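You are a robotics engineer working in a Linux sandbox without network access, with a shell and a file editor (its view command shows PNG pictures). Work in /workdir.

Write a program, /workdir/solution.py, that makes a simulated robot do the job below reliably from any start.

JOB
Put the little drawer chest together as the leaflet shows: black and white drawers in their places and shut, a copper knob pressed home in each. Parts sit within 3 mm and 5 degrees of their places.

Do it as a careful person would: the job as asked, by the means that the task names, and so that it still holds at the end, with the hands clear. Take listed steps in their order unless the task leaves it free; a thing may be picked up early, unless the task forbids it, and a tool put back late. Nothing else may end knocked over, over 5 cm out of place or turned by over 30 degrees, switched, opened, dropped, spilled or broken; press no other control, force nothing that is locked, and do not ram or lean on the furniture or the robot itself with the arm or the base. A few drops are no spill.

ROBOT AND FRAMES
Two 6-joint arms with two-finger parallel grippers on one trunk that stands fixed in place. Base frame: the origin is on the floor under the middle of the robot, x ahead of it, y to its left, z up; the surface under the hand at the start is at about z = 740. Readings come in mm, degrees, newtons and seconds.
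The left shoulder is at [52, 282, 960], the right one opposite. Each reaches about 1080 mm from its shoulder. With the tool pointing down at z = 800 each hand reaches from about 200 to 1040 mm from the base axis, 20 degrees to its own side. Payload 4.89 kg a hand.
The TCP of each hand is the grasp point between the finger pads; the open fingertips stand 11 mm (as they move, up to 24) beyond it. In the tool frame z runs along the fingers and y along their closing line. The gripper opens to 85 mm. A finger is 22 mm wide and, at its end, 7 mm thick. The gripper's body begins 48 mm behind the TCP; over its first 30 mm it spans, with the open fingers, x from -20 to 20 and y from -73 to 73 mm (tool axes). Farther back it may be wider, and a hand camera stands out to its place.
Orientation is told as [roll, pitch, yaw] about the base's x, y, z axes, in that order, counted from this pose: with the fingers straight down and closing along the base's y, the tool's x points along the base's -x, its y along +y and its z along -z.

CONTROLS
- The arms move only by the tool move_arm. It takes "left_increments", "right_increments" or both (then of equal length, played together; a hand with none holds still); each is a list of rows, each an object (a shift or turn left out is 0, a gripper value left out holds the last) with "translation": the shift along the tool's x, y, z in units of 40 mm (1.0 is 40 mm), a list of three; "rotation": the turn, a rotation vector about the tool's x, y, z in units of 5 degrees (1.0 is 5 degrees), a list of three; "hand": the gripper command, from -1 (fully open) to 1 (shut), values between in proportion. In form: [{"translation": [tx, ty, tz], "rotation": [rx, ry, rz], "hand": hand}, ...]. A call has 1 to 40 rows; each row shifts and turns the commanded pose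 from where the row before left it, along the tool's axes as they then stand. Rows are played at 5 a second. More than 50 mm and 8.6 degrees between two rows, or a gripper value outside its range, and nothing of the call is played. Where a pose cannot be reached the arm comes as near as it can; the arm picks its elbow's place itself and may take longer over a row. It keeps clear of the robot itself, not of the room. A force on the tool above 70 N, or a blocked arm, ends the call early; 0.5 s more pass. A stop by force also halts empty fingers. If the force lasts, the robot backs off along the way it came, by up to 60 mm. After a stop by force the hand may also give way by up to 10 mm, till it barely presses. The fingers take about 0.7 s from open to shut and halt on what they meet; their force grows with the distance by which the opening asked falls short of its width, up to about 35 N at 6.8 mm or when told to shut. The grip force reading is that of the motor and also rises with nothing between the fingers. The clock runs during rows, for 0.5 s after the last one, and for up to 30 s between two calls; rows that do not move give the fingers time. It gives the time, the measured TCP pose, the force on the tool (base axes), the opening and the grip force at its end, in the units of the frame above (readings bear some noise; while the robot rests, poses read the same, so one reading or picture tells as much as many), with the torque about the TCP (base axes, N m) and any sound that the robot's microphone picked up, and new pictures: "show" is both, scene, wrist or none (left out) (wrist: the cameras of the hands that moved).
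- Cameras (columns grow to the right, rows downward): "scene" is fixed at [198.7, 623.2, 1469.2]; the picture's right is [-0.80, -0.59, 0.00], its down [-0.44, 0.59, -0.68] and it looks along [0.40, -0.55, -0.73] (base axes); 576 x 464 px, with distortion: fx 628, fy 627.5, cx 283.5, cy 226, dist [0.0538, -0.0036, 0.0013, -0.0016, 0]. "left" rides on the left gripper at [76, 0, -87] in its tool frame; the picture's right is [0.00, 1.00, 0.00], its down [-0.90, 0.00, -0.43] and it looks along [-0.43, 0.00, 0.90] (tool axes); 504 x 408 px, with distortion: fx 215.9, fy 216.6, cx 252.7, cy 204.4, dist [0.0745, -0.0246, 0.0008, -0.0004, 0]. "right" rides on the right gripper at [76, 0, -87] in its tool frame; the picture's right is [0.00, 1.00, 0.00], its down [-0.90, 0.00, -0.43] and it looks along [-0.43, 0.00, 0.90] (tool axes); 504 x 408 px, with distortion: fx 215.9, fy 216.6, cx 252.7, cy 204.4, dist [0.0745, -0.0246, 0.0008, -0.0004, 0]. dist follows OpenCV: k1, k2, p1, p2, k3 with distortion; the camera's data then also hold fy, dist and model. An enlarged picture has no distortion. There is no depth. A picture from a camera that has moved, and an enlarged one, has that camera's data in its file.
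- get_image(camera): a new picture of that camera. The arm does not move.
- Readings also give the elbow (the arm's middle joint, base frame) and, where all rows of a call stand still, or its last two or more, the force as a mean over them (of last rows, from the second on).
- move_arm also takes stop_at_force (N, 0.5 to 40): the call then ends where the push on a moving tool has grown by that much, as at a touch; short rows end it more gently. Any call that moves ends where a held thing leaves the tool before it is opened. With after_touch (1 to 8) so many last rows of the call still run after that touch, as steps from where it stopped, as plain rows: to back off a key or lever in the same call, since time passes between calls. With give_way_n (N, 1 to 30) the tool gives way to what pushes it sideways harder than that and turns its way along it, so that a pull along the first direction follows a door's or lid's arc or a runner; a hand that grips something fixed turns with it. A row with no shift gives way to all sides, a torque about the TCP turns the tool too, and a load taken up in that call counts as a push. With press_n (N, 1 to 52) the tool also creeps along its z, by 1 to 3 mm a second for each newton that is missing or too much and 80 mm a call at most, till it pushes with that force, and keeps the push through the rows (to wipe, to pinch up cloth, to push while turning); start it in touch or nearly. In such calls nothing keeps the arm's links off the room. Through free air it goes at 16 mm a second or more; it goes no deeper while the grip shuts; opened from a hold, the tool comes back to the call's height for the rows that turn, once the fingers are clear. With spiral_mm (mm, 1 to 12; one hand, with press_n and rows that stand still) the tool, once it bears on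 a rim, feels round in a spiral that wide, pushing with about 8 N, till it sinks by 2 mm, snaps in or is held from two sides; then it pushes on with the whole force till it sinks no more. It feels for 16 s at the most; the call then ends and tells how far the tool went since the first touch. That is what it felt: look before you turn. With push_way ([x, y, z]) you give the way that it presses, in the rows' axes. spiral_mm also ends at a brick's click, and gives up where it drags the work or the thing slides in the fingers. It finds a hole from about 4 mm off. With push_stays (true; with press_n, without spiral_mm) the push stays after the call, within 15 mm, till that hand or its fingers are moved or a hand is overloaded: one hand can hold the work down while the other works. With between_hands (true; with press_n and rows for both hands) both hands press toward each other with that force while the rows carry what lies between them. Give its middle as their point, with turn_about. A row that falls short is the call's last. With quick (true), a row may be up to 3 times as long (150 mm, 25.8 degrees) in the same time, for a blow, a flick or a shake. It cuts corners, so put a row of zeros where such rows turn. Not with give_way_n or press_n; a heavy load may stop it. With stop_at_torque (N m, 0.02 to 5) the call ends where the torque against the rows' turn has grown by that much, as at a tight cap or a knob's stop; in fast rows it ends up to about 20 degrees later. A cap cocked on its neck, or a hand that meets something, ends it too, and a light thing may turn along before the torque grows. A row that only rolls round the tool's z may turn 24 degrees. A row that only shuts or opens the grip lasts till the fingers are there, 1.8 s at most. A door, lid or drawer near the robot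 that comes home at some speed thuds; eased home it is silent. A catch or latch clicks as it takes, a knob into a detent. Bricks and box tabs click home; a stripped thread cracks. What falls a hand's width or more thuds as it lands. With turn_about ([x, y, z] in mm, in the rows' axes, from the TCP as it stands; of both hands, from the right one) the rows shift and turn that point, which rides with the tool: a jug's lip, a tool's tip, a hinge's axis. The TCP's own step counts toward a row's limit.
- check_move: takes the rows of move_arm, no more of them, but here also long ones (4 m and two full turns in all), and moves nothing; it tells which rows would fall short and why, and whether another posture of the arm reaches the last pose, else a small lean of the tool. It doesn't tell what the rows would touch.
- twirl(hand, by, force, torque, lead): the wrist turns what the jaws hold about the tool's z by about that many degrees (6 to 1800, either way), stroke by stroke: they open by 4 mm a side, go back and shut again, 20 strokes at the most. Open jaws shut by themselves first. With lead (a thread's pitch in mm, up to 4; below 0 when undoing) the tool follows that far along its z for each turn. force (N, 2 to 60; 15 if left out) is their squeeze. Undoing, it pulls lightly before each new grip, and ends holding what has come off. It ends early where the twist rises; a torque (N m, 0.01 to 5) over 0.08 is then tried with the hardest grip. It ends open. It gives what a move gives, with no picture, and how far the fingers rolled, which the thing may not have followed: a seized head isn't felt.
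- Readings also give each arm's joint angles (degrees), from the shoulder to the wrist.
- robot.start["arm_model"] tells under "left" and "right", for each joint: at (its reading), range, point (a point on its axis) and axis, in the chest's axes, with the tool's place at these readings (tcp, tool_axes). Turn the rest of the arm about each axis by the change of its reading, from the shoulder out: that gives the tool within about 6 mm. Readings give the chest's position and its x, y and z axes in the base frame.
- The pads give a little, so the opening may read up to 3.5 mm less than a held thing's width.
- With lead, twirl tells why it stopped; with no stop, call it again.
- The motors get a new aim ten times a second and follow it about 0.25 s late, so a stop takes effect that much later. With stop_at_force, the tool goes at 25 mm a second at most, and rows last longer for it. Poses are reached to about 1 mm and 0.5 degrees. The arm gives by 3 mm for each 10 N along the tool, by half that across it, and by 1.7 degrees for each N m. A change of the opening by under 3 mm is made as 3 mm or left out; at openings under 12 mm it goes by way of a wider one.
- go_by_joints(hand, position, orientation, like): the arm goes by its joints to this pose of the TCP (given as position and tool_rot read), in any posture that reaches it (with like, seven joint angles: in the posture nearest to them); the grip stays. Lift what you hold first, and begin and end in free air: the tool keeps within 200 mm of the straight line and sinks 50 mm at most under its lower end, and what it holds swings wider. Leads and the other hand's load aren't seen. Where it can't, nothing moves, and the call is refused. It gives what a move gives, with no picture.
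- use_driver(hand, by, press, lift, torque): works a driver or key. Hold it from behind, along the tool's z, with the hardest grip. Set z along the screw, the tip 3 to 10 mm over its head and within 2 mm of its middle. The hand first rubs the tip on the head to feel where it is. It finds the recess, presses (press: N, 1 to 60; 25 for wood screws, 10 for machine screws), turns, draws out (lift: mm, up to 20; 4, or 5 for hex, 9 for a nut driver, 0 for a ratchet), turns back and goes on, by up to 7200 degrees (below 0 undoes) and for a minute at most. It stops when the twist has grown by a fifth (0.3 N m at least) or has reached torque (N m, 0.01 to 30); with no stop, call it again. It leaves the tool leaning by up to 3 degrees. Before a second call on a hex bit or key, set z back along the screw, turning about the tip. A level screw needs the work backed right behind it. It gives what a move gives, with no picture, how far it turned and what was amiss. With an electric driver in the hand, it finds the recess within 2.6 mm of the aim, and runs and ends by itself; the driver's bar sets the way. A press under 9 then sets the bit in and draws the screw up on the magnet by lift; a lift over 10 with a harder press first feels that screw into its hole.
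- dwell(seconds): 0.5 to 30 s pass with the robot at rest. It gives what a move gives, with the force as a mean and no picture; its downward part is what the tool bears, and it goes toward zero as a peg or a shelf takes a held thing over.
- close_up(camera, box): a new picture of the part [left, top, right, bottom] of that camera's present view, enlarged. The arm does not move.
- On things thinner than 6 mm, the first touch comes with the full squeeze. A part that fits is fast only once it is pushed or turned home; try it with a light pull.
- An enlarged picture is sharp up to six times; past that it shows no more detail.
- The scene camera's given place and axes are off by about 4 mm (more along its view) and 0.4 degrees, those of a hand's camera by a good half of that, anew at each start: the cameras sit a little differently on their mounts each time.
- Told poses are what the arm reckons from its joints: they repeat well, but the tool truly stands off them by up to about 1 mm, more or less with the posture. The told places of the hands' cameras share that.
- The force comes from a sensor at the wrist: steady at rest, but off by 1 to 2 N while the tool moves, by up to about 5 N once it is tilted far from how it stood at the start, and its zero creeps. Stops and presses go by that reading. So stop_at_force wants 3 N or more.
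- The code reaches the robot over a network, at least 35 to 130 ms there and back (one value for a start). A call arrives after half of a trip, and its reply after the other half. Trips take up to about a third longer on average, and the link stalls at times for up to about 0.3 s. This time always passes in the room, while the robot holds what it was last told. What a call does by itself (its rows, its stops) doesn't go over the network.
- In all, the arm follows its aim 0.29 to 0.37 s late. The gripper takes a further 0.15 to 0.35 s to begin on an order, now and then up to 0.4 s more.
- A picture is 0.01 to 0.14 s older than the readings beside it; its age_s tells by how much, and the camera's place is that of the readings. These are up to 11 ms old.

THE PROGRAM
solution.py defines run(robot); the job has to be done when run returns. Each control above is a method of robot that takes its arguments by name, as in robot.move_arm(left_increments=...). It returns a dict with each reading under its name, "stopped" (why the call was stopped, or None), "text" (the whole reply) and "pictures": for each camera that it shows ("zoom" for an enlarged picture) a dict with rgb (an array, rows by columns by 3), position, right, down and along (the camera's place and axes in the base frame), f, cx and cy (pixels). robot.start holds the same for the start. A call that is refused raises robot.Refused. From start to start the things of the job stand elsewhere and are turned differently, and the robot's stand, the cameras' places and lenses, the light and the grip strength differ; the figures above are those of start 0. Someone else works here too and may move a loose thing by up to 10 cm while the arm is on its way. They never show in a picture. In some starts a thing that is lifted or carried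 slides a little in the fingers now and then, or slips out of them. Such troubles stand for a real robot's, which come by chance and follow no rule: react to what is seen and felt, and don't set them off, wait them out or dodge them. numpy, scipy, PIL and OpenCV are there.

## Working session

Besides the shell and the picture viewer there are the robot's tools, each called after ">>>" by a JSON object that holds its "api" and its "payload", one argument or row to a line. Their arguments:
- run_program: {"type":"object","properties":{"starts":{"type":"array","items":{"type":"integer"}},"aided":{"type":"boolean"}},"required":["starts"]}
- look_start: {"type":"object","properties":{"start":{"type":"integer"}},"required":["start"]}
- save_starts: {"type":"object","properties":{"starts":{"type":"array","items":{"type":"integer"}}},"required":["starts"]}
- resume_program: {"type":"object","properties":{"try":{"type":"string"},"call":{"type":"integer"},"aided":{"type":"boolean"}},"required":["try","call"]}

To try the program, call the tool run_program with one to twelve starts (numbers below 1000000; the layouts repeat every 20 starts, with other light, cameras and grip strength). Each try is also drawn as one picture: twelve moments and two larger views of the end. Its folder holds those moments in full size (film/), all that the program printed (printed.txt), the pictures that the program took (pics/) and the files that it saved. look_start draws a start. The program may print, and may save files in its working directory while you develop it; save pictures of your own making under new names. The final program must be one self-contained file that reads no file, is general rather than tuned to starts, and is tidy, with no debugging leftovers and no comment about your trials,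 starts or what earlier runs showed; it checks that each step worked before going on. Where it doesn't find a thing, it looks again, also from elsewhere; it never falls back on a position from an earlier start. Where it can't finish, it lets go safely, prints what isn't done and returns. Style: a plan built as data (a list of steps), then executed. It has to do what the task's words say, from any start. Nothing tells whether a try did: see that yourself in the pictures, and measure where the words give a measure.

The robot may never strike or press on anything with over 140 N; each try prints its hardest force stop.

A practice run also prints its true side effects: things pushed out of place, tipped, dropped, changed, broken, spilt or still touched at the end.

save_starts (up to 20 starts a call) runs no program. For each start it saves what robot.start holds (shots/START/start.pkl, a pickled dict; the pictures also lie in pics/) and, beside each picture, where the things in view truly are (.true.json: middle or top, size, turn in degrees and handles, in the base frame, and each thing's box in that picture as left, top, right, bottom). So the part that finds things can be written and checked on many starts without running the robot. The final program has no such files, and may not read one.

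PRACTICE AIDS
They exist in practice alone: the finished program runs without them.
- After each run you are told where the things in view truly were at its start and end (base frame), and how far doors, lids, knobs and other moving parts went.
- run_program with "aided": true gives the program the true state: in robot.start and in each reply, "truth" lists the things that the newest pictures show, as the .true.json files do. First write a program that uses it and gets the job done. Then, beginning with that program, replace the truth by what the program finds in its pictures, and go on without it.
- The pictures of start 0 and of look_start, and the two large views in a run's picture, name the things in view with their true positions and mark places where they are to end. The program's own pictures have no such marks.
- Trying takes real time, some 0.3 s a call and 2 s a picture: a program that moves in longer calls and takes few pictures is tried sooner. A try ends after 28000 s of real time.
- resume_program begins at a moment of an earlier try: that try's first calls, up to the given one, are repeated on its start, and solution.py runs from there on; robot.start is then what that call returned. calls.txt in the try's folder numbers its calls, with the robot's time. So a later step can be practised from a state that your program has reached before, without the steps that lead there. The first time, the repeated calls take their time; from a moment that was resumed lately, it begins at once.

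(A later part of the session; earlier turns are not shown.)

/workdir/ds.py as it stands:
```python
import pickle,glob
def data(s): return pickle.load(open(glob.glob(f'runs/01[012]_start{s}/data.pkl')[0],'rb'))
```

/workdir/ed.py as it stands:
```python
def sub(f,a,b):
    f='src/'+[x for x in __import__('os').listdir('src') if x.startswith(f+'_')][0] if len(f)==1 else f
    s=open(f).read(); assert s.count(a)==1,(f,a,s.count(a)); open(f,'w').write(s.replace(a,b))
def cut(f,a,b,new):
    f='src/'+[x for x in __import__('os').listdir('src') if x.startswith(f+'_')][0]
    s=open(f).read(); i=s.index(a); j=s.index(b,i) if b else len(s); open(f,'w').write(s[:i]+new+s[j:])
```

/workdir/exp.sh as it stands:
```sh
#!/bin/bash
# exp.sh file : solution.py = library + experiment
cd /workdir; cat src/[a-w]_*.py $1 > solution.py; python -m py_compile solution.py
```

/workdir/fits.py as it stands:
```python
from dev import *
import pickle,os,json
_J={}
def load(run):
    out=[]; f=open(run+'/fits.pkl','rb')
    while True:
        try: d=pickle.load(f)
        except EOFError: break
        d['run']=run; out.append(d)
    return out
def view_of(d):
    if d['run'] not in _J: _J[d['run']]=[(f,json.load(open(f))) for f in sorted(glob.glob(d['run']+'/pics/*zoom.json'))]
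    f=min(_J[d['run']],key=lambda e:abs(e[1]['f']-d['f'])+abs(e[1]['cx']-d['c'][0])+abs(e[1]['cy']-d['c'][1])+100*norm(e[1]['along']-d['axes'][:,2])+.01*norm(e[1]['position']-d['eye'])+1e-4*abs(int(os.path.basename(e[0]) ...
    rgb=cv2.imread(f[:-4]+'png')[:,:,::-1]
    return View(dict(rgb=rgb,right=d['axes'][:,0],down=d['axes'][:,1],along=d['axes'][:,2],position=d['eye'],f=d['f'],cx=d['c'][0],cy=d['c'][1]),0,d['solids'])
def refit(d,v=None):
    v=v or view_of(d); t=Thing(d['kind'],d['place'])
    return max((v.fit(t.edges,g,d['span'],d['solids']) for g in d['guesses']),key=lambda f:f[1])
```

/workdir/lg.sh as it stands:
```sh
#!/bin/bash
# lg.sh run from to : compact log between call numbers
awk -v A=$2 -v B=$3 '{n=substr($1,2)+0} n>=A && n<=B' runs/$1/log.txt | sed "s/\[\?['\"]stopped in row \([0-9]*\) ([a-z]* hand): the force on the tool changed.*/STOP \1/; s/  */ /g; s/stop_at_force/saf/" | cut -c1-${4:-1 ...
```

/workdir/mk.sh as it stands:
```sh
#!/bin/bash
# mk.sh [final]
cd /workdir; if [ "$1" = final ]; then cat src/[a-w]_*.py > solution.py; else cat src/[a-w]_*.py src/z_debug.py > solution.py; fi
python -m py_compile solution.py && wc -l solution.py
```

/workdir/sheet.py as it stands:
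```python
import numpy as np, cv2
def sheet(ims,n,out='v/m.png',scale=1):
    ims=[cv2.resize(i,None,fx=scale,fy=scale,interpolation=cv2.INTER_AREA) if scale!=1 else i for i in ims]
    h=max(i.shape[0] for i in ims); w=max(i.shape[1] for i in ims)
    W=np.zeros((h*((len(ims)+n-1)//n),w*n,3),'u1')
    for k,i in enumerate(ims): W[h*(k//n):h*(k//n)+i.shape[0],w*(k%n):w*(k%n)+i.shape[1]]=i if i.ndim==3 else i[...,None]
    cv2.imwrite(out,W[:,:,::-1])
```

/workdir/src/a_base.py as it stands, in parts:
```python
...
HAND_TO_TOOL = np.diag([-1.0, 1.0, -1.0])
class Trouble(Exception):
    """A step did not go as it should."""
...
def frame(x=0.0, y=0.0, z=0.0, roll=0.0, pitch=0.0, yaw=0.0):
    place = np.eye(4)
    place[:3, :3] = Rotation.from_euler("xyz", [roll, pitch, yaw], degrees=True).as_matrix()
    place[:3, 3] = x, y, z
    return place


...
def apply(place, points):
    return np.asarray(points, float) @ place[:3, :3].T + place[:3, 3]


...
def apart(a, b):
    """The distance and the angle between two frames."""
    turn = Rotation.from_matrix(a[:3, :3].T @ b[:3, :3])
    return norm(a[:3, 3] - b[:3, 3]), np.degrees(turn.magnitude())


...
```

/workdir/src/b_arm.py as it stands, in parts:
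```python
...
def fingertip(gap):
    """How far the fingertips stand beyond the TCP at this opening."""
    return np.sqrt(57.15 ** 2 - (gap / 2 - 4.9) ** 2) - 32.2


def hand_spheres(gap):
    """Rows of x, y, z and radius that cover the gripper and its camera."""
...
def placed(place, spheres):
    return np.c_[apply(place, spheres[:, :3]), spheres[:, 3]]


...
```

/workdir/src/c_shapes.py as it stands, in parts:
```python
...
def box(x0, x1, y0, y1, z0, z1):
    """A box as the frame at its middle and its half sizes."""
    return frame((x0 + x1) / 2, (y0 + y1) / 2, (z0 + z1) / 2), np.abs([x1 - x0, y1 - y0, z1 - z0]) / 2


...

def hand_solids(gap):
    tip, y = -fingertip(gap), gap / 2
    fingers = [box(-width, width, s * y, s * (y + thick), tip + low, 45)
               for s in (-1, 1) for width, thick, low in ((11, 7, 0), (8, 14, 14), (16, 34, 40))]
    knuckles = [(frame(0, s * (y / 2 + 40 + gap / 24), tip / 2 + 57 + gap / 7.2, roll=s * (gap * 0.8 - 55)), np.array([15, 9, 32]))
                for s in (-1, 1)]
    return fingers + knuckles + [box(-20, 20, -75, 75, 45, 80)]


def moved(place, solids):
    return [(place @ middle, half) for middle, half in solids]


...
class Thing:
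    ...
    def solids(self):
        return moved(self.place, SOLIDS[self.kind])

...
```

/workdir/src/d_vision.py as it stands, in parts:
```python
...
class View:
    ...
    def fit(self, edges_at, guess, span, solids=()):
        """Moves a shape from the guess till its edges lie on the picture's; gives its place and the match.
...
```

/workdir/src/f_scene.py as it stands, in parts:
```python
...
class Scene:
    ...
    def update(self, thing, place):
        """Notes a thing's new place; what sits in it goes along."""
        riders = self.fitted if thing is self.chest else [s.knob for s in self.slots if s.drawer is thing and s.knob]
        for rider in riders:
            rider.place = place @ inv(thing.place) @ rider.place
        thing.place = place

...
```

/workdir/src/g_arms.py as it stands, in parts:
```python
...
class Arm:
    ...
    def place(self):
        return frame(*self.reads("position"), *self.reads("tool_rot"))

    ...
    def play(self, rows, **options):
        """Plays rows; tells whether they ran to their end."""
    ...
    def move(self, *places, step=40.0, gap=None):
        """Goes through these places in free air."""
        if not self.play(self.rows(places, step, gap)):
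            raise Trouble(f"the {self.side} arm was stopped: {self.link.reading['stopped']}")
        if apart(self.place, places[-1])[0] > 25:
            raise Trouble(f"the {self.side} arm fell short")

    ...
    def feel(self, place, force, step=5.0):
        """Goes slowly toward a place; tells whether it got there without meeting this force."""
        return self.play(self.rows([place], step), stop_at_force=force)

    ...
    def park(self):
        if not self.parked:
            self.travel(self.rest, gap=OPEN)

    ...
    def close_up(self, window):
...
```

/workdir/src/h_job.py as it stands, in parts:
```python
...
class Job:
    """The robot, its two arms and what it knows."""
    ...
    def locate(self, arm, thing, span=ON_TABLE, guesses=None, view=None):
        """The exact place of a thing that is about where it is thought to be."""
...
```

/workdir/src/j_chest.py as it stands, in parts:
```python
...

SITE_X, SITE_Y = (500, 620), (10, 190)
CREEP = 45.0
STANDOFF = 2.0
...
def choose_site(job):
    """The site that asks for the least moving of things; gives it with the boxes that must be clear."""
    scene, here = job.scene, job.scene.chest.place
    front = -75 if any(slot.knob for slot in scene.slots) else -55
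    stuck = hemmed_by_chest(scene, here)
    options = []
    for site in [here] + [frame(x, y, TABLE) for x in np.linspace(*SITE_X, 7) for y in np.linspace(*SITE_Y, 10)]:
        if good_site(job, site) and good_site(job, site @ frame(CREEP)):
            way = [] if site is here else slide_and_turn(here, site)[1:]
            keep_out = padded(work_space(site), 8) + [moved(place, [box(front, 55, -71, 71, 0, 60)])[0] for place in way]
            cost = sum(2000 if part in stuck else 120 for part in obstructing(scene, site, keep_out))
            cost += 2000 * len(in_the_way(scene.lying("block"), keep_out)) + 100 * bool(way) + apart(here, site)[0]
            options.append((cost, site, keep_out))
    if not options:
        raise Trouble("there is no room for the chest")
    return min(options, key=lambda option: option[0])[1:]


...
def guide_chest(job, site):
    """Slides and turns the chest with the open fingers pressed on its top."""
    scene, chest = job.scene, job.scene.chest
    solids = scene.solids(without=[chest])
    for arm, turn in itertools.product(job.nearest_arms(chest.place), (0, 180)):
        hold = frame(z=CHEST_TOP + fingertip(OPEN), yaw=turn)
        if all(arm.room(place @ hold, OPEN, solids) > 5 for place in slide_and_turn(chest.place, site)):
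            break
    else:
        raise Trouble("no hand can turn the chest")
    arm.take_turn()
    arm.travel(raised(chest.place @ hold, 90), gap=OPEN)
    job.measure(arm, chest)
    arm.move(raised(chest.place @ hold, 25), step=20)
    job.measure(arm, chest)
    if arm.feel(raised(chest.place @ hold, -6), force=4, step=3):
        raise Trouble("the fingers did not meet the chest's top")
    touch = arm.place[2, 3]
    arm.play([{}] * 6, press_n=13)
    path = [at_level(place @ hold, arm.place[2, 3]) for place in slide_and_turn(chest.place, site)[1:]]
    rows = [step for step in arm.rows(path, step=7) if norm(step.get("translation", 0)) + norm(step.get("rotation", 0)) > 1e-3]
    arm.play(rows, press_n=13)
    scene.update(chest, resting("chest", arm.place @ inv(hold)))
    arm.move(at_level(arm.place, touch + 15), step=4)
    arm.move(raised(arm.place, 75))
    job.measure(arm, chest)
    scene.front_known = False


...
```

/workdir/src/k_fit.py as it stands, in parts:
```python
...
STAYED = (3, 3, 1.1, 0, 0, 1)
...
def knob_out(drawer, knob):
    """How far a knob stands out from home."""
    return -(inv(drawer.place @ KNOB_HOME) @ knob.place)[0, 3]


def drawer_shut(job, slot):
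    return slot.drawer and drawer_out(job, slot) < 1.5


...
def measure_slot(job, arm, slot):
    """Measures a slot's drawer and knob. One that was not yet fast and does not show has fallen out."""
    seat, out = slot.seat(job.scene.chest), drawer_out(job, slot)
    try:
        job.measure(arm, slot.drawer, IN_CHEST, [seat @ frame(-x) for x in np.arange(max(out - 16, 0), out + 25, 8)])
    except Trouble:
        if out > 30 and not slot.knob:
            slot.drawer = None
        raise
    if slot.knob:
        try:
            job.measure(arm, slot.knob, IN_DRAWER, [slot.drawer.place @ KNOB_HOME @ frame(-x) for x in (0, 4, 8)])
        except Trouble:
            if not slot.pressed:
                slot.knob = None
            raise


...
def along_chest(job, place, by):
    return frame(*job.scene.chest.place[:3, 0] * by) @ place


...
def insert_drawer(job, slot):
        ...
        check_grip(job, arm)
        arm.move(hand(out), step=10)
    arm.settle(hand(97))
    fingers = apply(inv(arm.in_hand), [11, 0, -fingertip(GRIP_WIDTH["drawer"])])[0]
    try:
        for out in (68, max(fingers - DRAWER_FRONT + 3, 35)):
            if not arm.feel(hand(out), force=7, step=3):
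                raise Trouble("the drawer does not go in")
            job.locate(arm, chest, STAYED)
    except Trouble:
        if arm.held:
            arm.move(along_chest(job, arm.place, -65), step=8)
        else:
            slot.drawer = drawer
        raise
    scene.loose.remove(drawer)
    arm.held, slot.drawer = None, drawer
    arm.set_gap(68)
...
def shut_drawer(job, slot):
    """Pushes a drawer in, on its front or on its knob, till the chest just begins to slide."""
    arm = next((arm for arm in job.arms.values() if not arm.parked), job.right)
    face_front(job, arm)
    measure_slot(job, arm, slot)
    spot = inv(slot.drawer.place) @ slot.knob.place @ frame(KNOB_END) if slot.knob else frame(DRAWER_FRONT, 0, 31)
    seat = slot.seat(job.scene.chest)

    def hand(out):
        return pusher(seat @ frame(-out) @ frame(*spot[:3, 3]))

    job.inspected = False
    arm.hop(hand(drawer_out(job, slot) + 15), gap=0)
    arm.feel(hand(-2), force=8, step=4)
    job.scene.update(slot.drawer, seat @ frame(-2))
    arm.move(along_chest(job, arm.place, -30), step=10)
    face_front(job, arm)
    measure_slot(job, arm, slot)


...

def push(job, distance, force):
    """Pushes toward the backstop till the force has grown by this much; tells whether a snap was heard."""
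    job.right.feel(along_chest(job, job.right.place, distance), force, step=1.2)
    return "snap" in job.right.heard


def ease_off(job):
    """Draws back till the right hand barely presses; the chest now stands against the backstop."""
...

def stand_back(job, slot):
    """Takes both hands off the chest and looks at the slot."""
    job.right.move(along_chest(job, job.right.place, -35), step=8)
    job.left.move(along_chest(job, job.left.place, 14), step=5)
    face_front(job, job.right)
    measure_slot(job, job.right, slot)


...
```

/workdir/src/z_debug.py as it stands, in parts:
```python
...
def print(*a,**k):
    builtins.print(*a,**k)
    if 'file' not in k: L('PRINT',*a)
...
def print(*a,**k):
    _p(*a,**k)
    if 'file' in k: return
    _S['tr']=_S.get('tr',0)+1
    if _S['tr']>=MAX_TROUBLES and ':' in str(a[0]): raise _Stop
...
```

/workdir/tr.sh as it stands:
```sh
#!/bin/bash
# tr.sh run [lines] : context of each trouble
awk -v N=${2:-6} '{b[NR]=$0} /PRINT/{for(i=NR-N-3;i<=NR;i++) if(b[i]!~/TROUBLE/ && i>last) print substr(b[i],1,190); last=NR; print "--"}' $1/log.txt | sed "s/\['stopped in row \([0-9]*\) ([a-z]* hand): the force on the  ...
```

View /workdir/v/m.png

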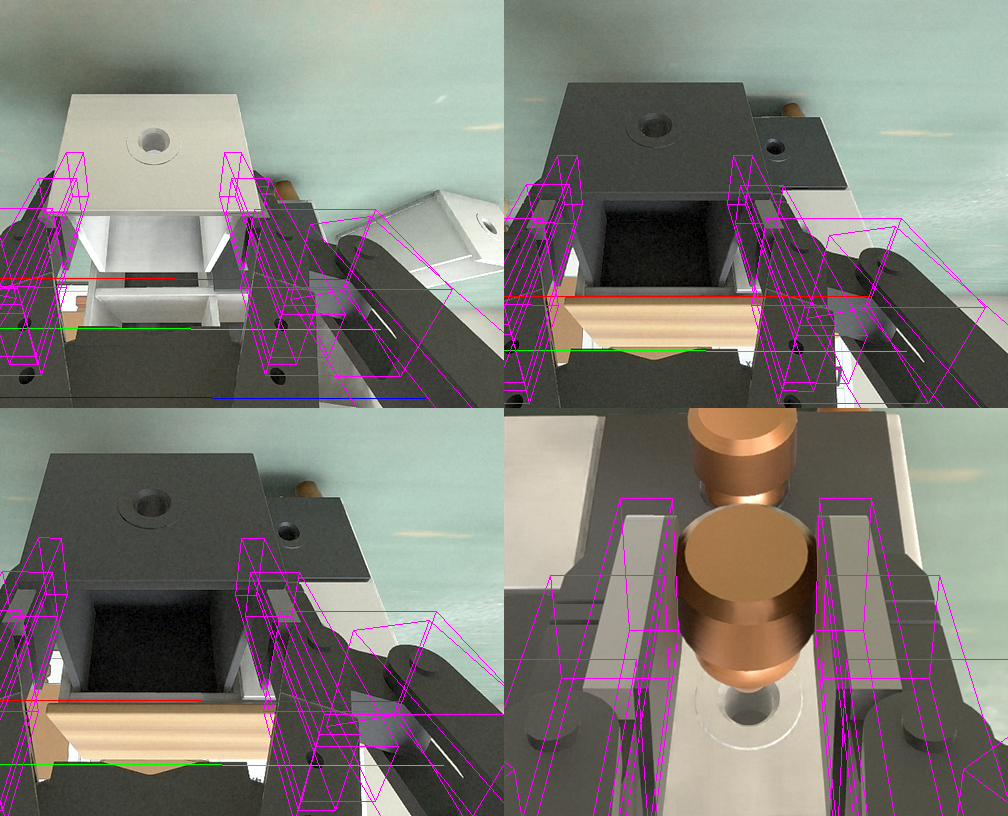

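```bash
cd /workdir && cat > t10.py <<'EOF'
from fits import *
for run in sorted(glob.glob('runs/02[01]_*')):
  for d in load(run):
    if d['kind']=='chest' and d['span'][0]==3:
      hand=d['solids'][8][0]@inv(frame(0,0,62.5))
      d['solids']=moved(hand,hand_solids(56.4))+d['solids'][9:]
      v=view_of(d); t=Thing('chest',d['guesses'][0]); g=d['guesses'][0]
      F=[v.fit(t.edges,g@frame(x),(4,3,1.1,0,0,2),d['solids']) for x in (0,8,16,24)]
      print(run[5:],d['n'],'true shift',round(d['truth'][0]['centre'][0]-g[0,3],1) if d['truth'] else None,'old %.2f'%d['m'],[(round(float((inv(g)@p)[0,3])),round(float(m),2)) for p,m in F])
EOF
python - <<'EOF'
from ed import *
cut('c','def hand_solids(gap):','def moved(','''def hand_solids(gap):
    """Boxes that cover what the hand hides from its own camera."""
    tip, y = -fingertip(gap), gap / 2
    fingers = [box(-width, width, side * y, side * (y + thick), tip + low, 55)
               for side in (-1, 1) for width, thick, low in ((11, 7, 0), (8, 14, 14), (16, 34, 40))]
    knuckle = np.array([0, y / 2 + 40 + gap / 24, tip / 2 + 57 + gap / 7.2, gap * 0.8 - 55])
    knuckles = [(frame(*knuckle * [1, side, 1, side]), np.array([15, 9, 32])) for side in (-1, 1)]
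    return fingers + knuckles + [box(-20, 20, -75, 75, 53, 80)]


''')
EOF
python t10.py
```

```text
020_start1 76 true shift 21.2 old 0.11 [(2, 0.34), (11, 0.43), (13, 0.44), (16, 0.41)]
020_start1 196 true shift 0.4 old 0.85 [(0, 0.85), (2, 0.78), (16, 0.83), (17, 0.77)]
020_start1 198 true shift 0.4 old 0.86 [(1, 0.83), (8, 0.7), (15, 0.71), (17, 0.62)]
020_start1 234 true shift -0.3 old 0.84 [(0, 0.81), (10, 0.75), (13, 0.76), (18, 0.71)]
020_start1 236 true shift -0.3 old 0.78 [(0, 0.81), (7, 0.73), (14, 0.73), (17, 0.63)]
020_start1 271 true shift -0.5 old 0.83 [(0, 0.84), (1, 0.78), (7, 0.74), (20, 0.47)]
020_start1 273 true shift -0.5 old 0.82 [(0, 0.58), (5, 0.74), (8, 0.65), (20, 0.38)]
020_start1 310 true shift -0.4 old 0.78 [(1, 0.81), (5, 0.76), (14, 0.64), (19, 0.59)]
020_start1 312 true shift -0.4 old 0.77 [(1, 0.76), (5, 0.72), (14, 0.54), (18, 0.5)]
020_start4 94 true shift 0.4 old 0.93 [(0, 0.89), (10, 0.85), (12, 0.79), (17, 0.78)]
020_start4 96 true shift 0.4 old 0.88 [(-1, 0.87), (8, 0.77), (13, 0.77), (16, 0.64)]
020_start4 135 true shift 0.8 old 0.86 [(1, 0.83), (11, 0.81), (14, 0.81), (20, 0.73)]
020_start4 137 true shift 0.8 old 0.84 [(0, 0.82), (8, 0.76), (14, 0.76), (16, 0.67)]
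020_start4 175 true shift 0.5 old 0.81 [(1, 0.83), (5, 0.77), (15, 0.62), (18, 0.51)]
020_start4 177 true shift 0.5 old 0.82 [(-1, 0.8), (4, 0.71), (12, 0.43), (16, 0.39)]
020_start4 213 true shift -0.3 old 0.83 [(0, 0.83), (1, 0.78), (15, 0.66), (20, 0.61)]
020_start4 215 true shift -0.3 old 0.71 [(-1, 0.74), (2, 0.71), (16, 0.45), (21, 0.48)]
021_start1 76 true shift -0.2 old 0.85 [(0, 0.83), (1, 0.78), (16, 0.81), (17, 0.74)]
021_start1 78 true shift -0.2 old 0.85 [(0, 0.8), (9, 0.69), (13, 0.68), (20, 0.54)]
021_start1 115 true shift 21.6 old 0.30 [(2, 0.22), (9, 0.3), (22, 0.61), (25, 0.73)]
021_start1 241 true shift -0.2 old 0.75 [(1, 0.76), (10, 0.73), (11, 0.72), (17, 0.64)]
021_start1 243 true shift -0.2 old 0.76 [(0, 0.8), (7, 0.71), (14, 0.61), (16, 0.48)]
021_start1 281 true shift -0.2 old 0.82 [(0, 0.82), (5, 0.76), (10, 0.66), (16, 0.55)]
021_start1 283 true shift -0.2 old 0.75 [(0, 0.82), (4, 0.8), (7, 0.68), (22, 0.5)]
021_start1 322 true shift 0.7 old 0.91 [(1, 0.84), (6, 0.79), (16, 0.66), (19, 0.63)]
021_start1 324 true shift 19.7 old 0.34 [(11, 0.64), (15, 0.79), (19, 0.85), (22, 0.85)]
021_start1 388 true shift 0.0 old 0.75 [(1, 0.8), (2, 0.73), (5, 0.67), (24, 0.32)]
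021_start1 390 true shift 0.0 old 0.75 [(0, 0.77), (2, 0.72), (13, 0.49), (15, 0.45)]
021_start4 93 true shift 0.8 old 0.90 [(1, 0.87), (2, 0.82), (13, 0.81), (21, 0.74)]
021_start4 95 true shift 0.8 old 0.89 [(1, 0.86), (5, 0.79), (15, 0.76), (15, 0.7)]
021_start4 131 true shift 0.7 old 0.82 [(1, 0.82), (11, 0.82), (14, 0.83), (20, 0.79)]
021_start4 133 true shift 0.7 old 0.80 [(1, 0.85), (8, 0.77), (12, 0.73), (20, 0.69)]
021_start4 184 true shift -0.5 old 0.78 [(0, 0.79), (4, 0.77), (12, 0.62), (19, 0.48)]
021_start4 186 true shift -0.5 old 0.77 [(0, 0.77), (4, 0.71), (11, 0.47), (18, 0.4)]
021_start4 224 true shift 0.1 old 0.85 [(1, 0.86), (3, 0.83), (15, 0.68), (19, 0.65)]
021_start4 226 true shift 0.1 old 0.79 [(1, 0.83), (3, 0.77), (16, 0.5), (20, 0.46)]
```

```bash
cd /workdir && python - <<'EOF'
from ed import *
cut('k','def push(job, distance','def stand_back','''def push(job, forces):
    """Presses toward the backstop with each force in turn till a snap is heard, and eases off; tells whether one was."""
    arm, chest = job.right, job.scene.chest
    way = (HAND_TO_TOOL @ arm.place[:3, :3].T @ chest.place[:3, 0]).tolist()
    job.inspected = False
    if arm.feel(along_chest(job, arm.place, 35), force=5, step=2):
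        raise Trouble("the push met nothing")
    job.scene.update(chest, along_chest(job, chest.place, STANDOFF))
    for force in forces:
        arm.play([{}] * 10, press_n=force, push_way=way)
        if snapped := "snap" in arm.heard:
            break
    arm.play([{}] * 10, press_n=4, push_way=way)
    return snapped


''')
sub('k','''    job.inspected = False
    try:
        slot.pressed = push(job, 45, force=24)
        ease_off(job)
    finally:
        if slot.pressed or not arm.held or knob_out(slot.drawer, knob) < 9:
''','''    try:
        slot.pressed = push(job, (14, 24))
    finally:
        if slot.pressed or not arm.held or -3 < knob_out(slot.drawer, knob) < 7.5:
''')
sub('k','''    job.inspected = False
    slot.pressed = push(job, 45, force=30) or push(job, 15, force=12) or push(job, 15, force=12)
    ease_off(job)
''','''    slot.pressed = push(job, (28, 36, 44, 52))
''')
sub('k','''            job.locate(arm, chest, STAYED)
''','''            if apart(job.locate(arm, chest, STAYED), chest.place)[0] > 4:
                raise Trouble("the drawer pushes the chest along")
''')
sub('k','''def drawer_shut(job''','''def in_slot(seat, out):
    """The place of a drawer that stands out this far; past its middle it tips till it jams."""
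    tilt = np.degrees(2.5 / (88 - out)) if out > 45 else 0
    return seat @ frame(-43.2, pitch=-tilt) @ frame(43.2 - out)


def drawer_shut(job''')
sub('k','[seat @ frame(-x) for x in np.arange(max(out - 16, 0), out + 25, 8)]','[in_slot(seat, x) for x in range(0, 73, 8) if -20 < x - out < 30]')
sub('j','solids = scene.solids(without=[chest])\n    for arm, turn','solids = scene.solids(without=[chest, *scene.fitted])\n    for arm, turn')
sub('j','CREEP = 45.0','CREEP = 25.0')
sub('j','(500, 620), (10, 190)','(500, 640), (10, 190)')
sub('j','np.linspace(*SITE_X, 7)','np.linspace(*SITE_X, 8)')
EOF
./mk.sh
```

```text
1565 solution.py
```

>>> {"api": "run_program", "payload": {
  "starts": [4,5],
  "aided": true
}}

```text
start 4: the program ran to its end; ended at 916 s after 547 calls; force stops 0; side effects: none; picture: runs/023_start4/film.png
truly, at the start (base frame, mm): chest frame middle [746.0, 135.0, 798.0], turned 96.0 degrees; black mini drawer middle [664.0, 290.0, 762.0], turned -99.0 degrees; white mini drawer middle [537.0, 136.0, 762.0], turned -73.0 degrees; white mini drawer middle [505.0, -30.0, 762.0], turned -58.0 degrees; black mini drawer middle [500.0, -142.0, 762.0], turned -108.0 degrees; copper knob middle [654.0, -220.0, 750.0], turned -50.0 degrees; copper knob middle [660.0, -139.0, 750.0], turned -38.0 degrees; copper knob middle [613.0, -304.0, 750.0], turned -153.0 degrees; copper knob middle [597.0, -86.0, 750.0], turned -8.0 degrees; knob block middle [740.0, -200.0, 748.0], turned -90.0 degrees; steel ball middle [752.0, -501.0, 762.0], turned 90.0 degrees; steel ball middle [798.0, -501.0, 762.0], turned 90.0 degrees; steel ball middle [752.0, -547.0, 762.0], turned 90.0 degrees; ball cage middle [610.0, -560.0, 752.0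], turned -80.0 degrees; steel ball middle [798.0, -547.0, 762.0], turned 90.0 degrees; drawer chest leaflet middle [935.0, -3.0, 873.0], turned -88.0 degrees
truly, at the end (base frame, mm): chest frame middle [676.0, 133.0, 798.0], turned -90.0 degrees; black mini drawer middle [671.0, 163.0, 782.0], turned -90.0 degrees; white mini drawer middle [671.0, 102.0, 782.0], turned -90.0 degrees; white mini drawer middle [670.0, 163.0, 828.0], turned -90.0 degrees; black mini drawer middle [671.0, 102.0, 828.0], turned -90.0 degrees; copper knob middle [617.0, 163.0, 827.0], turned 142.0 degrees; copper knob middle [618.0, 102.0, 781.0], turned 125.0 degrees; copper knob middle [619.0, 102.0, 827.0], turned 92.0 degrees; copper knob middle [618.0, 163.0, 781.0], turned -106.0 degrees; ball cage middle [610.0, -560.0, 752.0], turned -80.0 degrees
The chest is put together.

start 5: the program ran to its end; ended at 1232 s after 640 calls; force stops 0; side effects: dc case is still touched; picture: runs/023_start5/film.png
truly, at the start (base frame, mm): chest frame middle [608.0, 144.0, 798.0], turned -6.0 degrees; black mini drawer middle [628.0, 473.0, 762.0], turned -53.0 degrees; white mini drawer middle [605.0, 346.0, 762.0], turned -111.0 degrees; white mini drawer middle [618.0, 18.0, 762.0], turned -98.0 degrees; black mini drawer middle [648.0, -113.0, 762.0], turned -115.0 degrees; copper knob middle [720.0, 236.0, 750.0], turned -158.0 degrees; copper knob middle [741.0, 97.0, 750.0], turned 100.0 degrees; copper knob middle [836.0, -203.0, 750.0], turned 128.0 degrees; copper knob middle [535.0, -2.0, 750.0], turned -120.0 degrees; knob block middle [740.0, -50.0, 748.0], turned -90.0 degrees; steel ball middle [752.0, -351.0, 762.0], turned 90.0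 degrees; ball cage middle [610.0, -410.0, 752.0], turned -80.0 degrees
truly, at the end (base frame, mm): chest frame middle [635.0, 151.0, 798.0], turned -87.0 degrees; black mini drawer middle [631.0, 120.0, 828.0], turned -87.0 degrees; white mini drawer middle [631.0, 120.0, 782.0], turned -87.0 degrees; white mini drawer middle [628.0, 181.0, 828.0], turned -87.0 degrees; black mini drawer middle [628.0, 181.0, 782.0], turned -87.0 degrees; copper knob middle [720.0, 236.0, 750.0], turned -158.0 degrees; copper knob middle [575.0, 179.0, 780.0], turned 132.0 degrees; copper knob middle [579.0, 117.0, 781.0], turned -89.0 degrees; drawer chest leaflet middle [883.0, 129.0, 873.0], turned -93.0 degrees; knob block middle [740.0, -50.0, 748.0], turned -90.0 degrees; turntable base middle [620.0, -660.0, 778.0], turned -90.0 degrees
put in the top left drawer: the drawer is not where it was expected
put in the top left knob: the fingers met something above the knob
put in the top left knob: the fingers met something above the knob
put in the top left knob: the fingers met something above the knob
DEBUG STOP
```

```bash
cd /workdir; grep "state\|press_n': [1-5][0-9]\|guide_chest\|relocate\|END" runs/023_start4/log.txt | grep -v "press_n': 13" | cut -c1-170 | sed 's/  */ /g' | tail -32; ./tr.sh runs/023_start5 7 | head -40
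```

```text
[39] relocate t 73.7
[57] guide_chest [640. 130. 740. 0. 0. 0.] t 106.2
[112] state [(-0.1, None, False)]
[151] state [(-0.1, None, False), (0.2, None, False)]
[193] state [(-0.1, None, False), (0.2, None, False), (1.3, None, False)]
[233] state [(-0.1, None, False), (0.2, None, False), (1.3, None, False), (-0.9, None, False)]
[266] mv r {'press_n': 14, 'push_way': [-0.9396299845200967, 0.011545917337521142, 0.3419973449949544]} [581.4 163.4 799.6] [ -0.1 -19.4 -1.5] F [-12.3 1.3 2.2] g
[267] mv r {'press_n': 24, 'push_way': [-0.9396299845200967, 0.011545917337521142, 0.3419973449949544]} [589.2 163.9 799.3] [ -0.2 -19.1 -1.5] F [-20.4 0.4 4.4] g
[279] state [(-0.5, 0.7, True), (0.2, None, False), (1.3, None, False), (-0.9, None, False)]
[310] mv r {'press_n': 14, 'push_way': [-0.9384910250761838, -0.002666258938047062, 0.3452933345935448]} [583. 103.2 799.6] [ -0.3 -20. -0.7] F [-12.9 0.5 2.1] 
[311] mv r {'press_n': 24, 'push_way': [-0.9384910250761838, -0.002666258938047062, 0.3452933345935448]} [590.9 103.7 799.6] [ -0.3 -19.7 -0.7] F [-19.5 -0.6 2.6] 
[323] state [(-0.5, 0.7, True), (-0.6, -0.0, True), (1.3, None, False), (-0.9, None, False)]
[352] mv r {'press_n': 14, 'push_way': [-0.9378888034323631, 0.000530270088309943, 0.3469356009547638]} [585.8 164.8 847.1] [ 0. -19.8 -1.4] F [-12. -0.7 2.4] g
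[353] mv r {'press_n': 24, 'push_way': [-0.9378888034323631, 0.000530270088309943, 0.3469356009547638]} [591.6 165.2 847.1] [ -0.1 -19.3 -1.3] F [-22.5 -1.2 3.7] g
[365] state [(-0.5, 0.7, True), (-0.6, -0.0, True), (0.6, 3.6, False), (-0.9, None, False)]
[382] mv r {'press_n': 28, 'push_way': [-0.8821251097870156, -0.0019958320421074745, 0.4710109418449909]} [574.5 166.9 841.8] [ -0.1 -26.8 -1.1] F [-25.7 0.5 0.5]
[383] mv r {'press_n': 36, 'push_way': [-0.8821251097870156, -0.0019958320421074745, 0.4710109418449909]} [581.5 166.3 842.7] [ -0.1 -26.5 -1. ] F [-34.7 0. 4.7]
[394] state [(-0.5, 0.7, True), (-0.6, -0.0, True), (0.5, -0.6, True), (-0.9, None, False)]
[427] mv r {'press_n': 14, 'push_way': [-0.9371969636504528, 0.015902270839086546, 0.34843789849344997]} [590.4 102.6 845.6] [ -0.5 -20. -1.5] F [-11.5 -1.7 1.9] 
[428] mv r {'press_n': 24, 'push_way': [-0.9371969636504528, 0.015902270839086546, 0.34843789849344997]} [596.3 102.8 845.7] [ -0.5 -19.4 -1.4] F [-22.4 -0.6 2.7] 
[440] state [(-0.5, 0.7, True), (-0.6, -0.0, True), (0.5, -0.6, True), (-0.9, 4.5, False)]
[459] mv r {'press_n': 28, 'push_way': [-0.8829475914510577, 0.0008835757078269808, 0.4694707339597909]} [578.8 104.2 841. ] [ -0.2 -26.7 -1. ] F [-25.6 -0.1 0.8] 
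[460] mv r {'press_n': 36, 'push_way': [-0.8829475914510577, 0.0008835757078269808, 0.4694707339597909]} [585.7 105.2 842.4] [ -0.2 -26.5 -1. ] F [-35.5 -1.3 4.2] 
[471] state [(-0.5, 0.7, True), (-0.6, -0.0, True), (0.5, -0.6, True), (-0.8, 0.5, True)]
[482] state [(1.9, 0.4, True), (1.9, -0.3, True), (0.7, -0.4, True), (-0.7, 0.3, True)]
[496] state [(-0.1, 1.0, True), (1.9, -0.3, True), (0.7, -0.4, True), (-0.7, 0.3, True)]
[510] state [(-0.1, 1.0, True), (-0.6, 0.2, True), (0.7, -0.4, True), (-0.7, 0.3, True)]
[521] state [(1.5, -0.3, True), (-0.3, 0.3, True), (1.1, -0.3, True), (3.4, -2.9, True)]
[535] state [(1.5, -0.3, True), (-0.3, 0.3, True), (1.1, -0.3, True), (0.6, -1.0, True)]
[546] state [(1.4, -0.4, True), (-0.1, 0.0, True), (0.9, -0.4, True), (1.0, -1.3, True)]
[547] END real 1125
[142] fit chest 0.80 [606.5 148.7 740.9 -0. -0. 0.3] d [ 2.2 0.1 0.9 -0. 1. ] err [ 0.5 -0.3 0.9]
[143] fit drawer 0.88 [602.8 118.1 760.8 -0.1 -0. 0.4] d [16.6 0.4 0.4 -0. 0. ] err [ 1.8 -0.8 0.8]
[143] state [(-0.1, None, False), (-0.6, None, False)]
[143] insert_drawer top left t 256.2
[143] relocate t 256.2
[143] pick_up right drawer[619. 16.] [ 27.4 -0. 32.1 0. -25. 180. ] t 256.2
[148] fit drawer 0.03 [629.9 4.3 738. 0. -0. 2. ] d [ 12. -10.5 -2. -0. 10. ] err [-17.1 66.3 -2. ]
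[148] PRINT put in the top left drawer: the drawer is not where it was expected
--
[563] fit knob 0.74 [578.7 117.4 780.6 0. 0. 2.4] d [ 3.8 -0.3 0.1 -0.7 -0.3] err [-0.3 0.4 -0.4]
[563] state [(-0.7, 0.8, True), (-0.0, 0.2, True), (1.1, None, False), (-0.2, None, False)]
[563] insert_knob top left t 1038.0
[563] relocate t 1038.0
[563] pick_up left knob[723. 233.] [-7.5 0. 16.4 0. 0. 0. ] t 1038.0
[568] fit knob 0.74 [ 718.7 236.5 750.1 -0. -0. -158.3] d [ 2.4 -4.5 0.1 -0. -0.3] err [-1.3 0.5 0.1]
[570] mv l {'stop_at_force': 7} [725.3 238.7 772.9] [ -0.4 -0.2 -158.6] F [-0.6 1. 0.7] gap 40.3 STOP 14
[570] PRINT put in the top left knob: the fingers met something above the knob
--
[596] find_front t 1120.4
[599] fit chest 0.73 [634.8 149.7 741. -0. -0. 3.1] d [ 0.1 -0.1 1. -0. 0.6] err [-0.2 -1.3 1. ]
[599] insert_knob top left t 1131.5
[599] relocate t 1131.5
[599] pick_up left knob[723. 233.] [-7.5 0. 16.4 0. 0. 0. ] t 1131.5
[603] fit knob 0.73 [ 718.5 236.5 750. -0. -0. -158.3] d [ 2.7 -4.5 -0. -0. -0.4] err [-1.5 0.5 -0. ]
[605] mv l {'stop_at_force': 7} [725.4 239.4 772.5] [ 0.1 -0.2 -158.4] F [-0.1 0.6 0.5] gap 40.3 STOP 14
[605] PRINT put in the top left knob: the fingers met something above the knob
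--
[631] find_front t 1205.0
[634] fit chest 0.76 [634.9 149.8 740.8 -0. -0. 3.2] d [ 0.3 -0.1 0.8 -0. 0.7] err [-0.1 -1.2 0.8]
[634] insert_knob top left t 1216.1
[634] relocate t 1216.1
[634] pick_up left knob[722. 234.] [-7.5 0. 16.4 0. 0. 0. ] t 1216.1
[638] fit knob 0.72 [ 718.6 236.6 749.9 0. -0. -158.3] d [ 2.4 -4.2 -0.1 -0. -0.6] err [-1.4 0.6 -0.1]
[640] mv l {'stop_at_force': 7} [725.8 239.4 773.2] [ 0.1 0.2 -158.3] F [-1.2 0.6 0.5] gap 40.3 STOP 14
[640] PRINT put in the top left knob: the fingers met something above the knob
--
```

View /workdir/runs/023_start5/film.png

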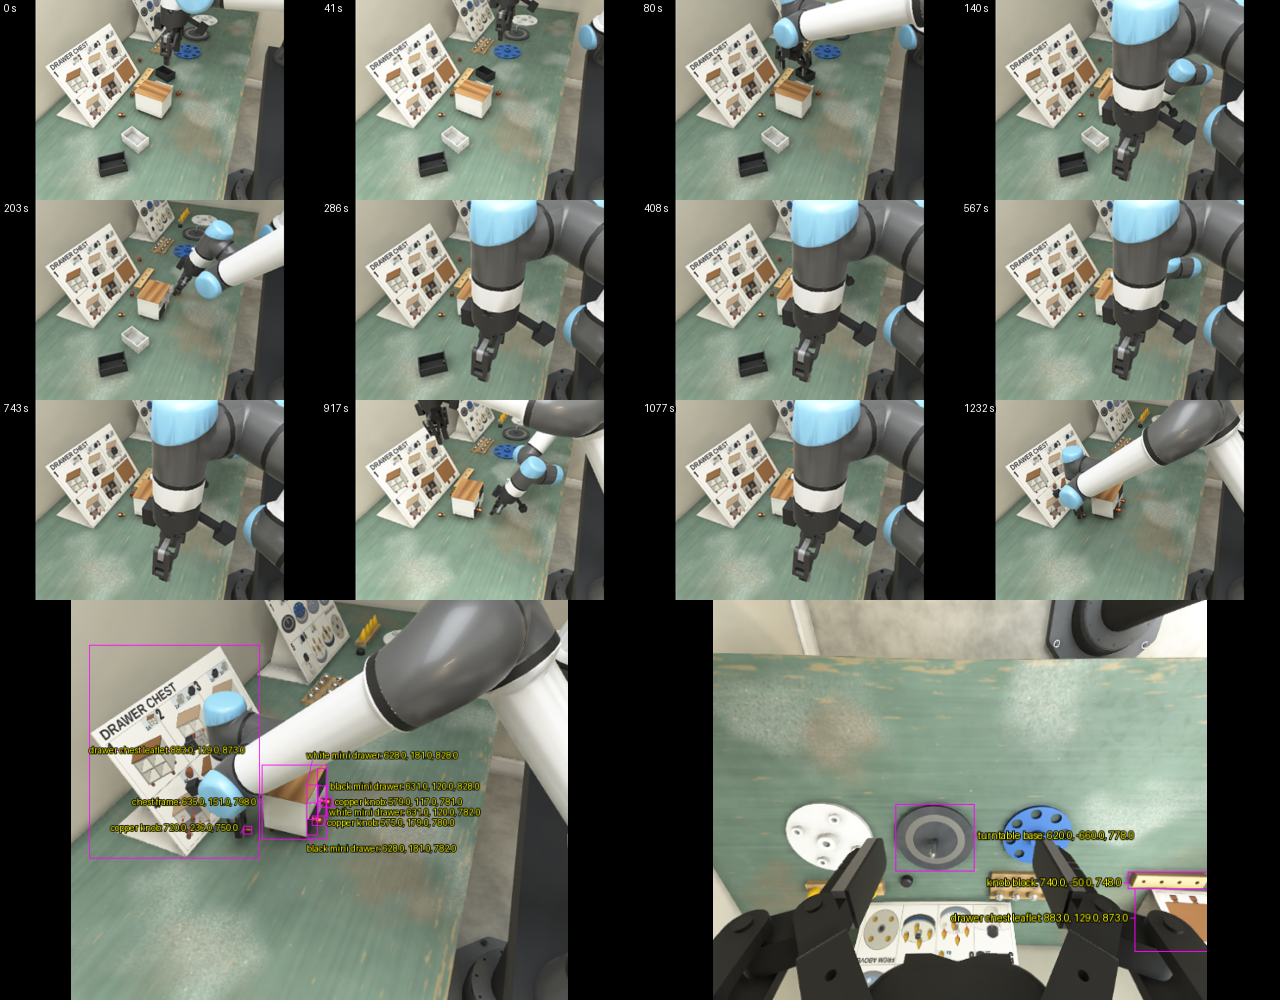

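```bash
cd /workdir && ls runs/023_start5/film | head -30; ls runs/023_start5/pics | grep -v zoom | head; cat runs/023_start5/pics/000_scene.json | head -c 900
```

```text
00_0s.png
01_41s.png
02_80s.png
03_140s.png
04_203s.png
05_286s.png
06_408s.png
07_567s.png
08_743s.png
09_917s.png
10_1077s.png
11_1232s.png
000_left.json
000_left.png
000_right.json
000_right.png
000_scene.json
000_scene.png
{"position": [307.4, 870.1, 1483.7], "right": [-0.9341, -0.3571, 0.0], "down": [-0.2335, 0.6108, -0.7566], "along": [0.2702, -0.7067, -0.6539], "f": 550.4, "cx": 283.5, "cy": 226.0, "fy": 550.0, "dist": [0.0538, -0.0036, 0.0013, -0.0016, 0], "model": "radial", "age_s": 0.04}
```

```bash
cd /workdir && cat > t11.py <<'EOF'
from dev import *
import json
c=json.load(open('runs/023_start5/pics/000_scene.json'))
R=np.array([c['right'],c['down'],c['along']]); 
def proj(P):
    s=(np.array(P)-c['position'])@R.T
    p,_=cv2.projectPoints(s.reshape(-1,1,3),np.zeros(3),np.zeros(3),np.array([[c['f'],0,c['cx']],[0,c['fy'],c['cy']],[0,0,1.]]),np.array(c['dist'],float)); return p[:,0],s[:,2]
im=cv2.imread('runs/023_start5/film/07_567s.png')[:,:,::-1]; print(im.shape)
k=im.shape[1]/576
big=cv2.resize(im,None,fx=4/k,fy=4/k,interpolation=cv2.INTER_CUBIC); big=np.uint8(255*(big/255)**.6); ov=big.copy()
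S=placed(frame(380,600,1100),hand_spheres(85)); p,d=proj(S[:,:3])
for a,r,z in list(zip(p,S[:,3],d))[-5:]: cv2.circle(ov,tuple((a*4).astype(int)),int(4*r*c['f']/z),(255,0,255),1)
for z in (48,78,100,130,160):
    q,_=proj(apply(frame(380,600,1100),[(x,0,z) for x in range(-100,101,10)]))
    for i,a in enumerate(q): cv2.circle(ov,tuple((a*4).astype(int)),4 if i%5==0 else 2,(255,255,0),-1)
x,y=(proj([(380,600,1200)])[0][0]*4).astype(int)
cv2.imwrite('v/m.png',np.hstack([big[y-400:y+450,x-350:x+500],ov[y-400:y+450,x-350:x+500]])[:,:,::-1])
EOF
python t11.py
```

```text
(400, 640, 3)
```

View /workdir/v/m.png

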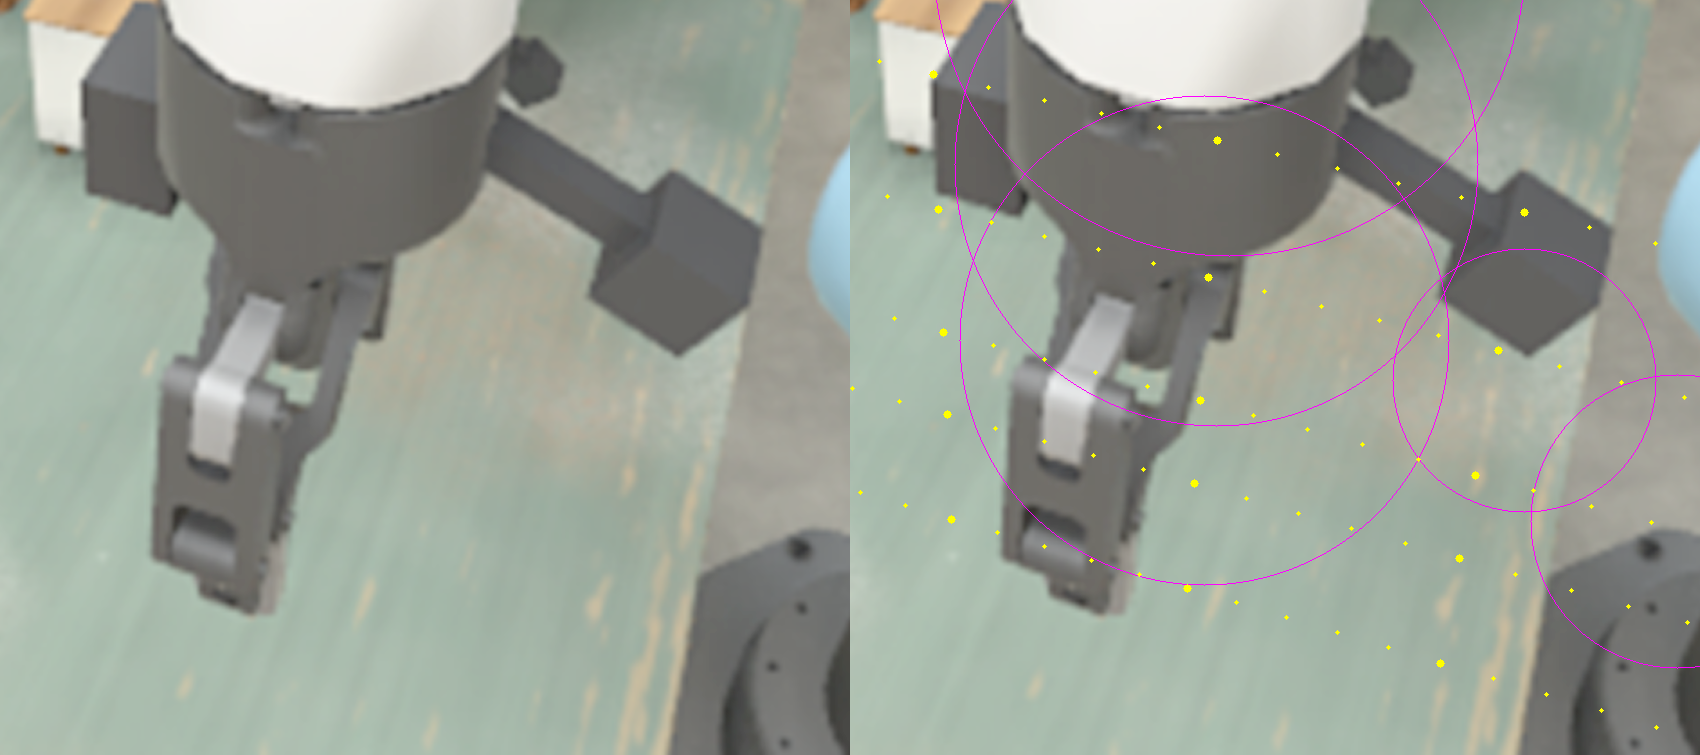

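```bash
cd /workdir && cat > /tmp/x2.py <<'EOF'
import pickle
def run(robot):
    job=Job(robot); park(job); a=job.left; out=[]
    c=robot.start['pictures']['scene']
    for P in (frame(480,260,1000,yaw=36.4)@frame(roll=-40),frame(480,260,1000,yaw=36.4),frame(480,260,1000,yaw=126)@frame(pitch=-35)):
        a.move(P,gap=40)
        s=(apply(a.place,[0,0,100])-c['position'])@np.array([c['right'],c['down'],c['along']]).T
        u,v=c['f']*s[:2]/s[2]+[c['cx'],c['cy']]
        p=robot.close_up(camera='scene',box=[int(u-160),int(v-129),int(u+160),int(v+129)])['pictures']['zoom']
        out.append((a.place,a.gap,p))
    pickle.dump(out,open('hand.pkl','wb'))
EOF
./exp.sh /tmp/x2.py
```

```text
(no output)
```

>>> {"api": "resume_program", "payload": {
  "try": "023_start4",
  "call": 1,
  "aided": true
}}

```text
start 4: the program crashed; ended at 4 s after 0 calls; force stops 0; side effects: none; picture: runs/024_start4/film.png
truly, at the start (base frame, mm): chest frame middle [746.0, 135.0, 798.0], turned 96.0 degrees; black mini drawer middle [664.0, 290.0, 762.0], turned -99.0 degrees; white mini drawer middle [537.0, 136.0, 762.0], turned -73.0 degrees; white mini drawer middle [505.0, -30.0, 762.0], turned -58.0 degrees; black mini drawer middle [500.0, -142.0, 762.0], turned -108.0 degrees; copper knob middle [654.0, -220.0, 750.0], turned -50.0 degrees; copper knob middle [660.0, -139.0, 750.0], turned -38.0 degrees; copper knob middle [613.0, -304.0, 750.0], turned -153.0 degrees; copper knob middle [597.0, -86.0, 750.0], turned -8.0 degrees; knob block middle [740.0, -200.0, 748.0], turned -90.0 degrees; steel ball middle [752.0, -501.0, 762.0], turned 90.0 degrees; steel ball middle [798.0, -501.0, 762.0], turned 90.0 degrees; steel ball middle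 [752.0, -547.0, 762.0], turned 90.0 degrees; ball cage middle [610.0, -560.0, 752.0], turned -80.0 degrees; steel ball middle [798.0, -547.0, 762.0], turned 90.0 degrees; drawer chest leaflet middle [935.0, -3.0, 873.0], turned -88.0 degrees
truly, at the end (base frame, mm): chest frame middle [746.0, 135.0, 798.0], turned 96.0 degrees; black mini drawer middle [664.0, 290.0, 762.0], turned -99.0 degrees; white mini drawer middle [537.0, 136.0, 762.0], turned -73.0 degrees; white mini drawer middle [505.0, -30.0, 762.0], turned -58.0 degrees; black mini drawer middle [500.0, -142.0, 762.0], turned -108.0 degrees; copper knob middle [654.0, -220.0, 750.0], turned -50.0 degrees; copper knob middle [660.0, -139.0, 750.0], turned -38.0 degrees; copper knob middle [613.0, -304.0, 750.0], turned -153.0 degrees; copper knob middle [597.0, -86.0, 750.0], turned -8.0 degrees; ball cage middle [610.0, -560.0, 752.0], turned -80.0 degrees
Traceback (most recent call last):
  File "solution.py", line 1499, in run
    job=Job(robot); park(job); a=job.left; out=[]
  File "solution.py", line 827, in __init__
    self.left, self.right = (Arm(side, self.link, self.scene) for side in SIDES)
    ^^^^^^^^^^^^^^^^^^^^^
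  File "solution.py", line 827, in <genexpr>
    self.left, self.right = (Arm(side, self.link, self.scene) for side in SIDES)
                             ~~~^^^^^^^^^^^^^^^^^^^^^^^^^^^^^
  File "solution.py", line 647, in __init__
    self.lens = link.reading["pictures"][side]
                ~~~~~~~~~~~~~~~~~~~~~~~~^^^^^^
KeyError: 'left'
```

```bash
cd /workdir && sed -i "s/^    job=Job(robot); park/    robot.start['pictures']={k:robot.get_image(camera=k)['pictures'][k] for k in ('left','right','scene')}\n    job=Job(robot); park/" /tmp/x2.py && ./exp.sh /tmp/x2.py
```

```text
(no output)
```

>>> {"api": "resume_program", "payload": {
  "try": "023_start4",
  "call": 1
}}

```text
start 4: the program ran to its end; ended at 18 s after 10 calls; force stops 0; side effects: none; picture: runs/025_start4/film.png
truly, at the start (base frame, mm): chest frame middle [746.0, 135.0, 798.0], turned 96.0 degrees; black mini drawer middle [664.0, 290.0, 762.0], turned -99.0 degrees; white mini drawer middle [537.0, 136.0, 762.0], turned -73.0 degrees; white mini drawer middle [505.0, -30.0, 762.0], turned -58.0 degrees; black mini drawer middle [500.0, -142.0, 762.0], turned -108.0 degrees; copper knob middle [654.0, -220.0, 750.0], turned -50.0 degrees; copper knob middle [660.0, -139.0, 750.0], turned -38.0 degrees; copper knob middle [613.0, -304.0, 750.0], turned -153.0 degrees; copper knob middle [597.0, -86.0, 750.0], turned -8.0 degrees; knob block middle [740.0, -200.0, 748.0], turned -90.0 degrees; steel ball middle [752.0, -501.0, 762.0], turned 90.0 degrees; steel ball middle [798.0, -501.0, 762.0], turned 90.0 degrees; steel ball middle [752.0, -547.0, 762.0], turned 90.0 degrees; ball cage middle [610.0, -560.0, 752.0], turned -80.0 degrees; steel ball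 middle [798.0, -547.0, 762.0], turned 90.0 degrees; drawer chest leaflet middle [935.0, -3.0, 873.0], turned -88.0 degrees
truly, at the end (base frame, mm): chest frame middle [746.0, 135.0, 798.0], turned 96.0 degrees; black mini drawer middle [664.0, 290.0, 762.0], turned -99.0 degrees; white mini drawer middle [537.0, 136.0, 762.0], turned -73.0 degrees; white mini drawer middle [505.0, -30.0, 762.0], turned -58.0 degrees; black mini drawer middle [500.0, -142.0, 762.0], turned -108.0 degrees; copper knob middle [654.0, -220.0, 750.0], turned -50.0 degrees; copper knob middle [660.0, -139.0, 750.0], turned -38.0 degrees; copper knob middle [613.0, -304.0, 750.0], turned -153.0 degrees; copper knob middle [597.0, -86.0, 750.0], turned -8.0 degrees; ball cage middle [610.0, -560.0, 752.0], turned -80.0 degrees
```

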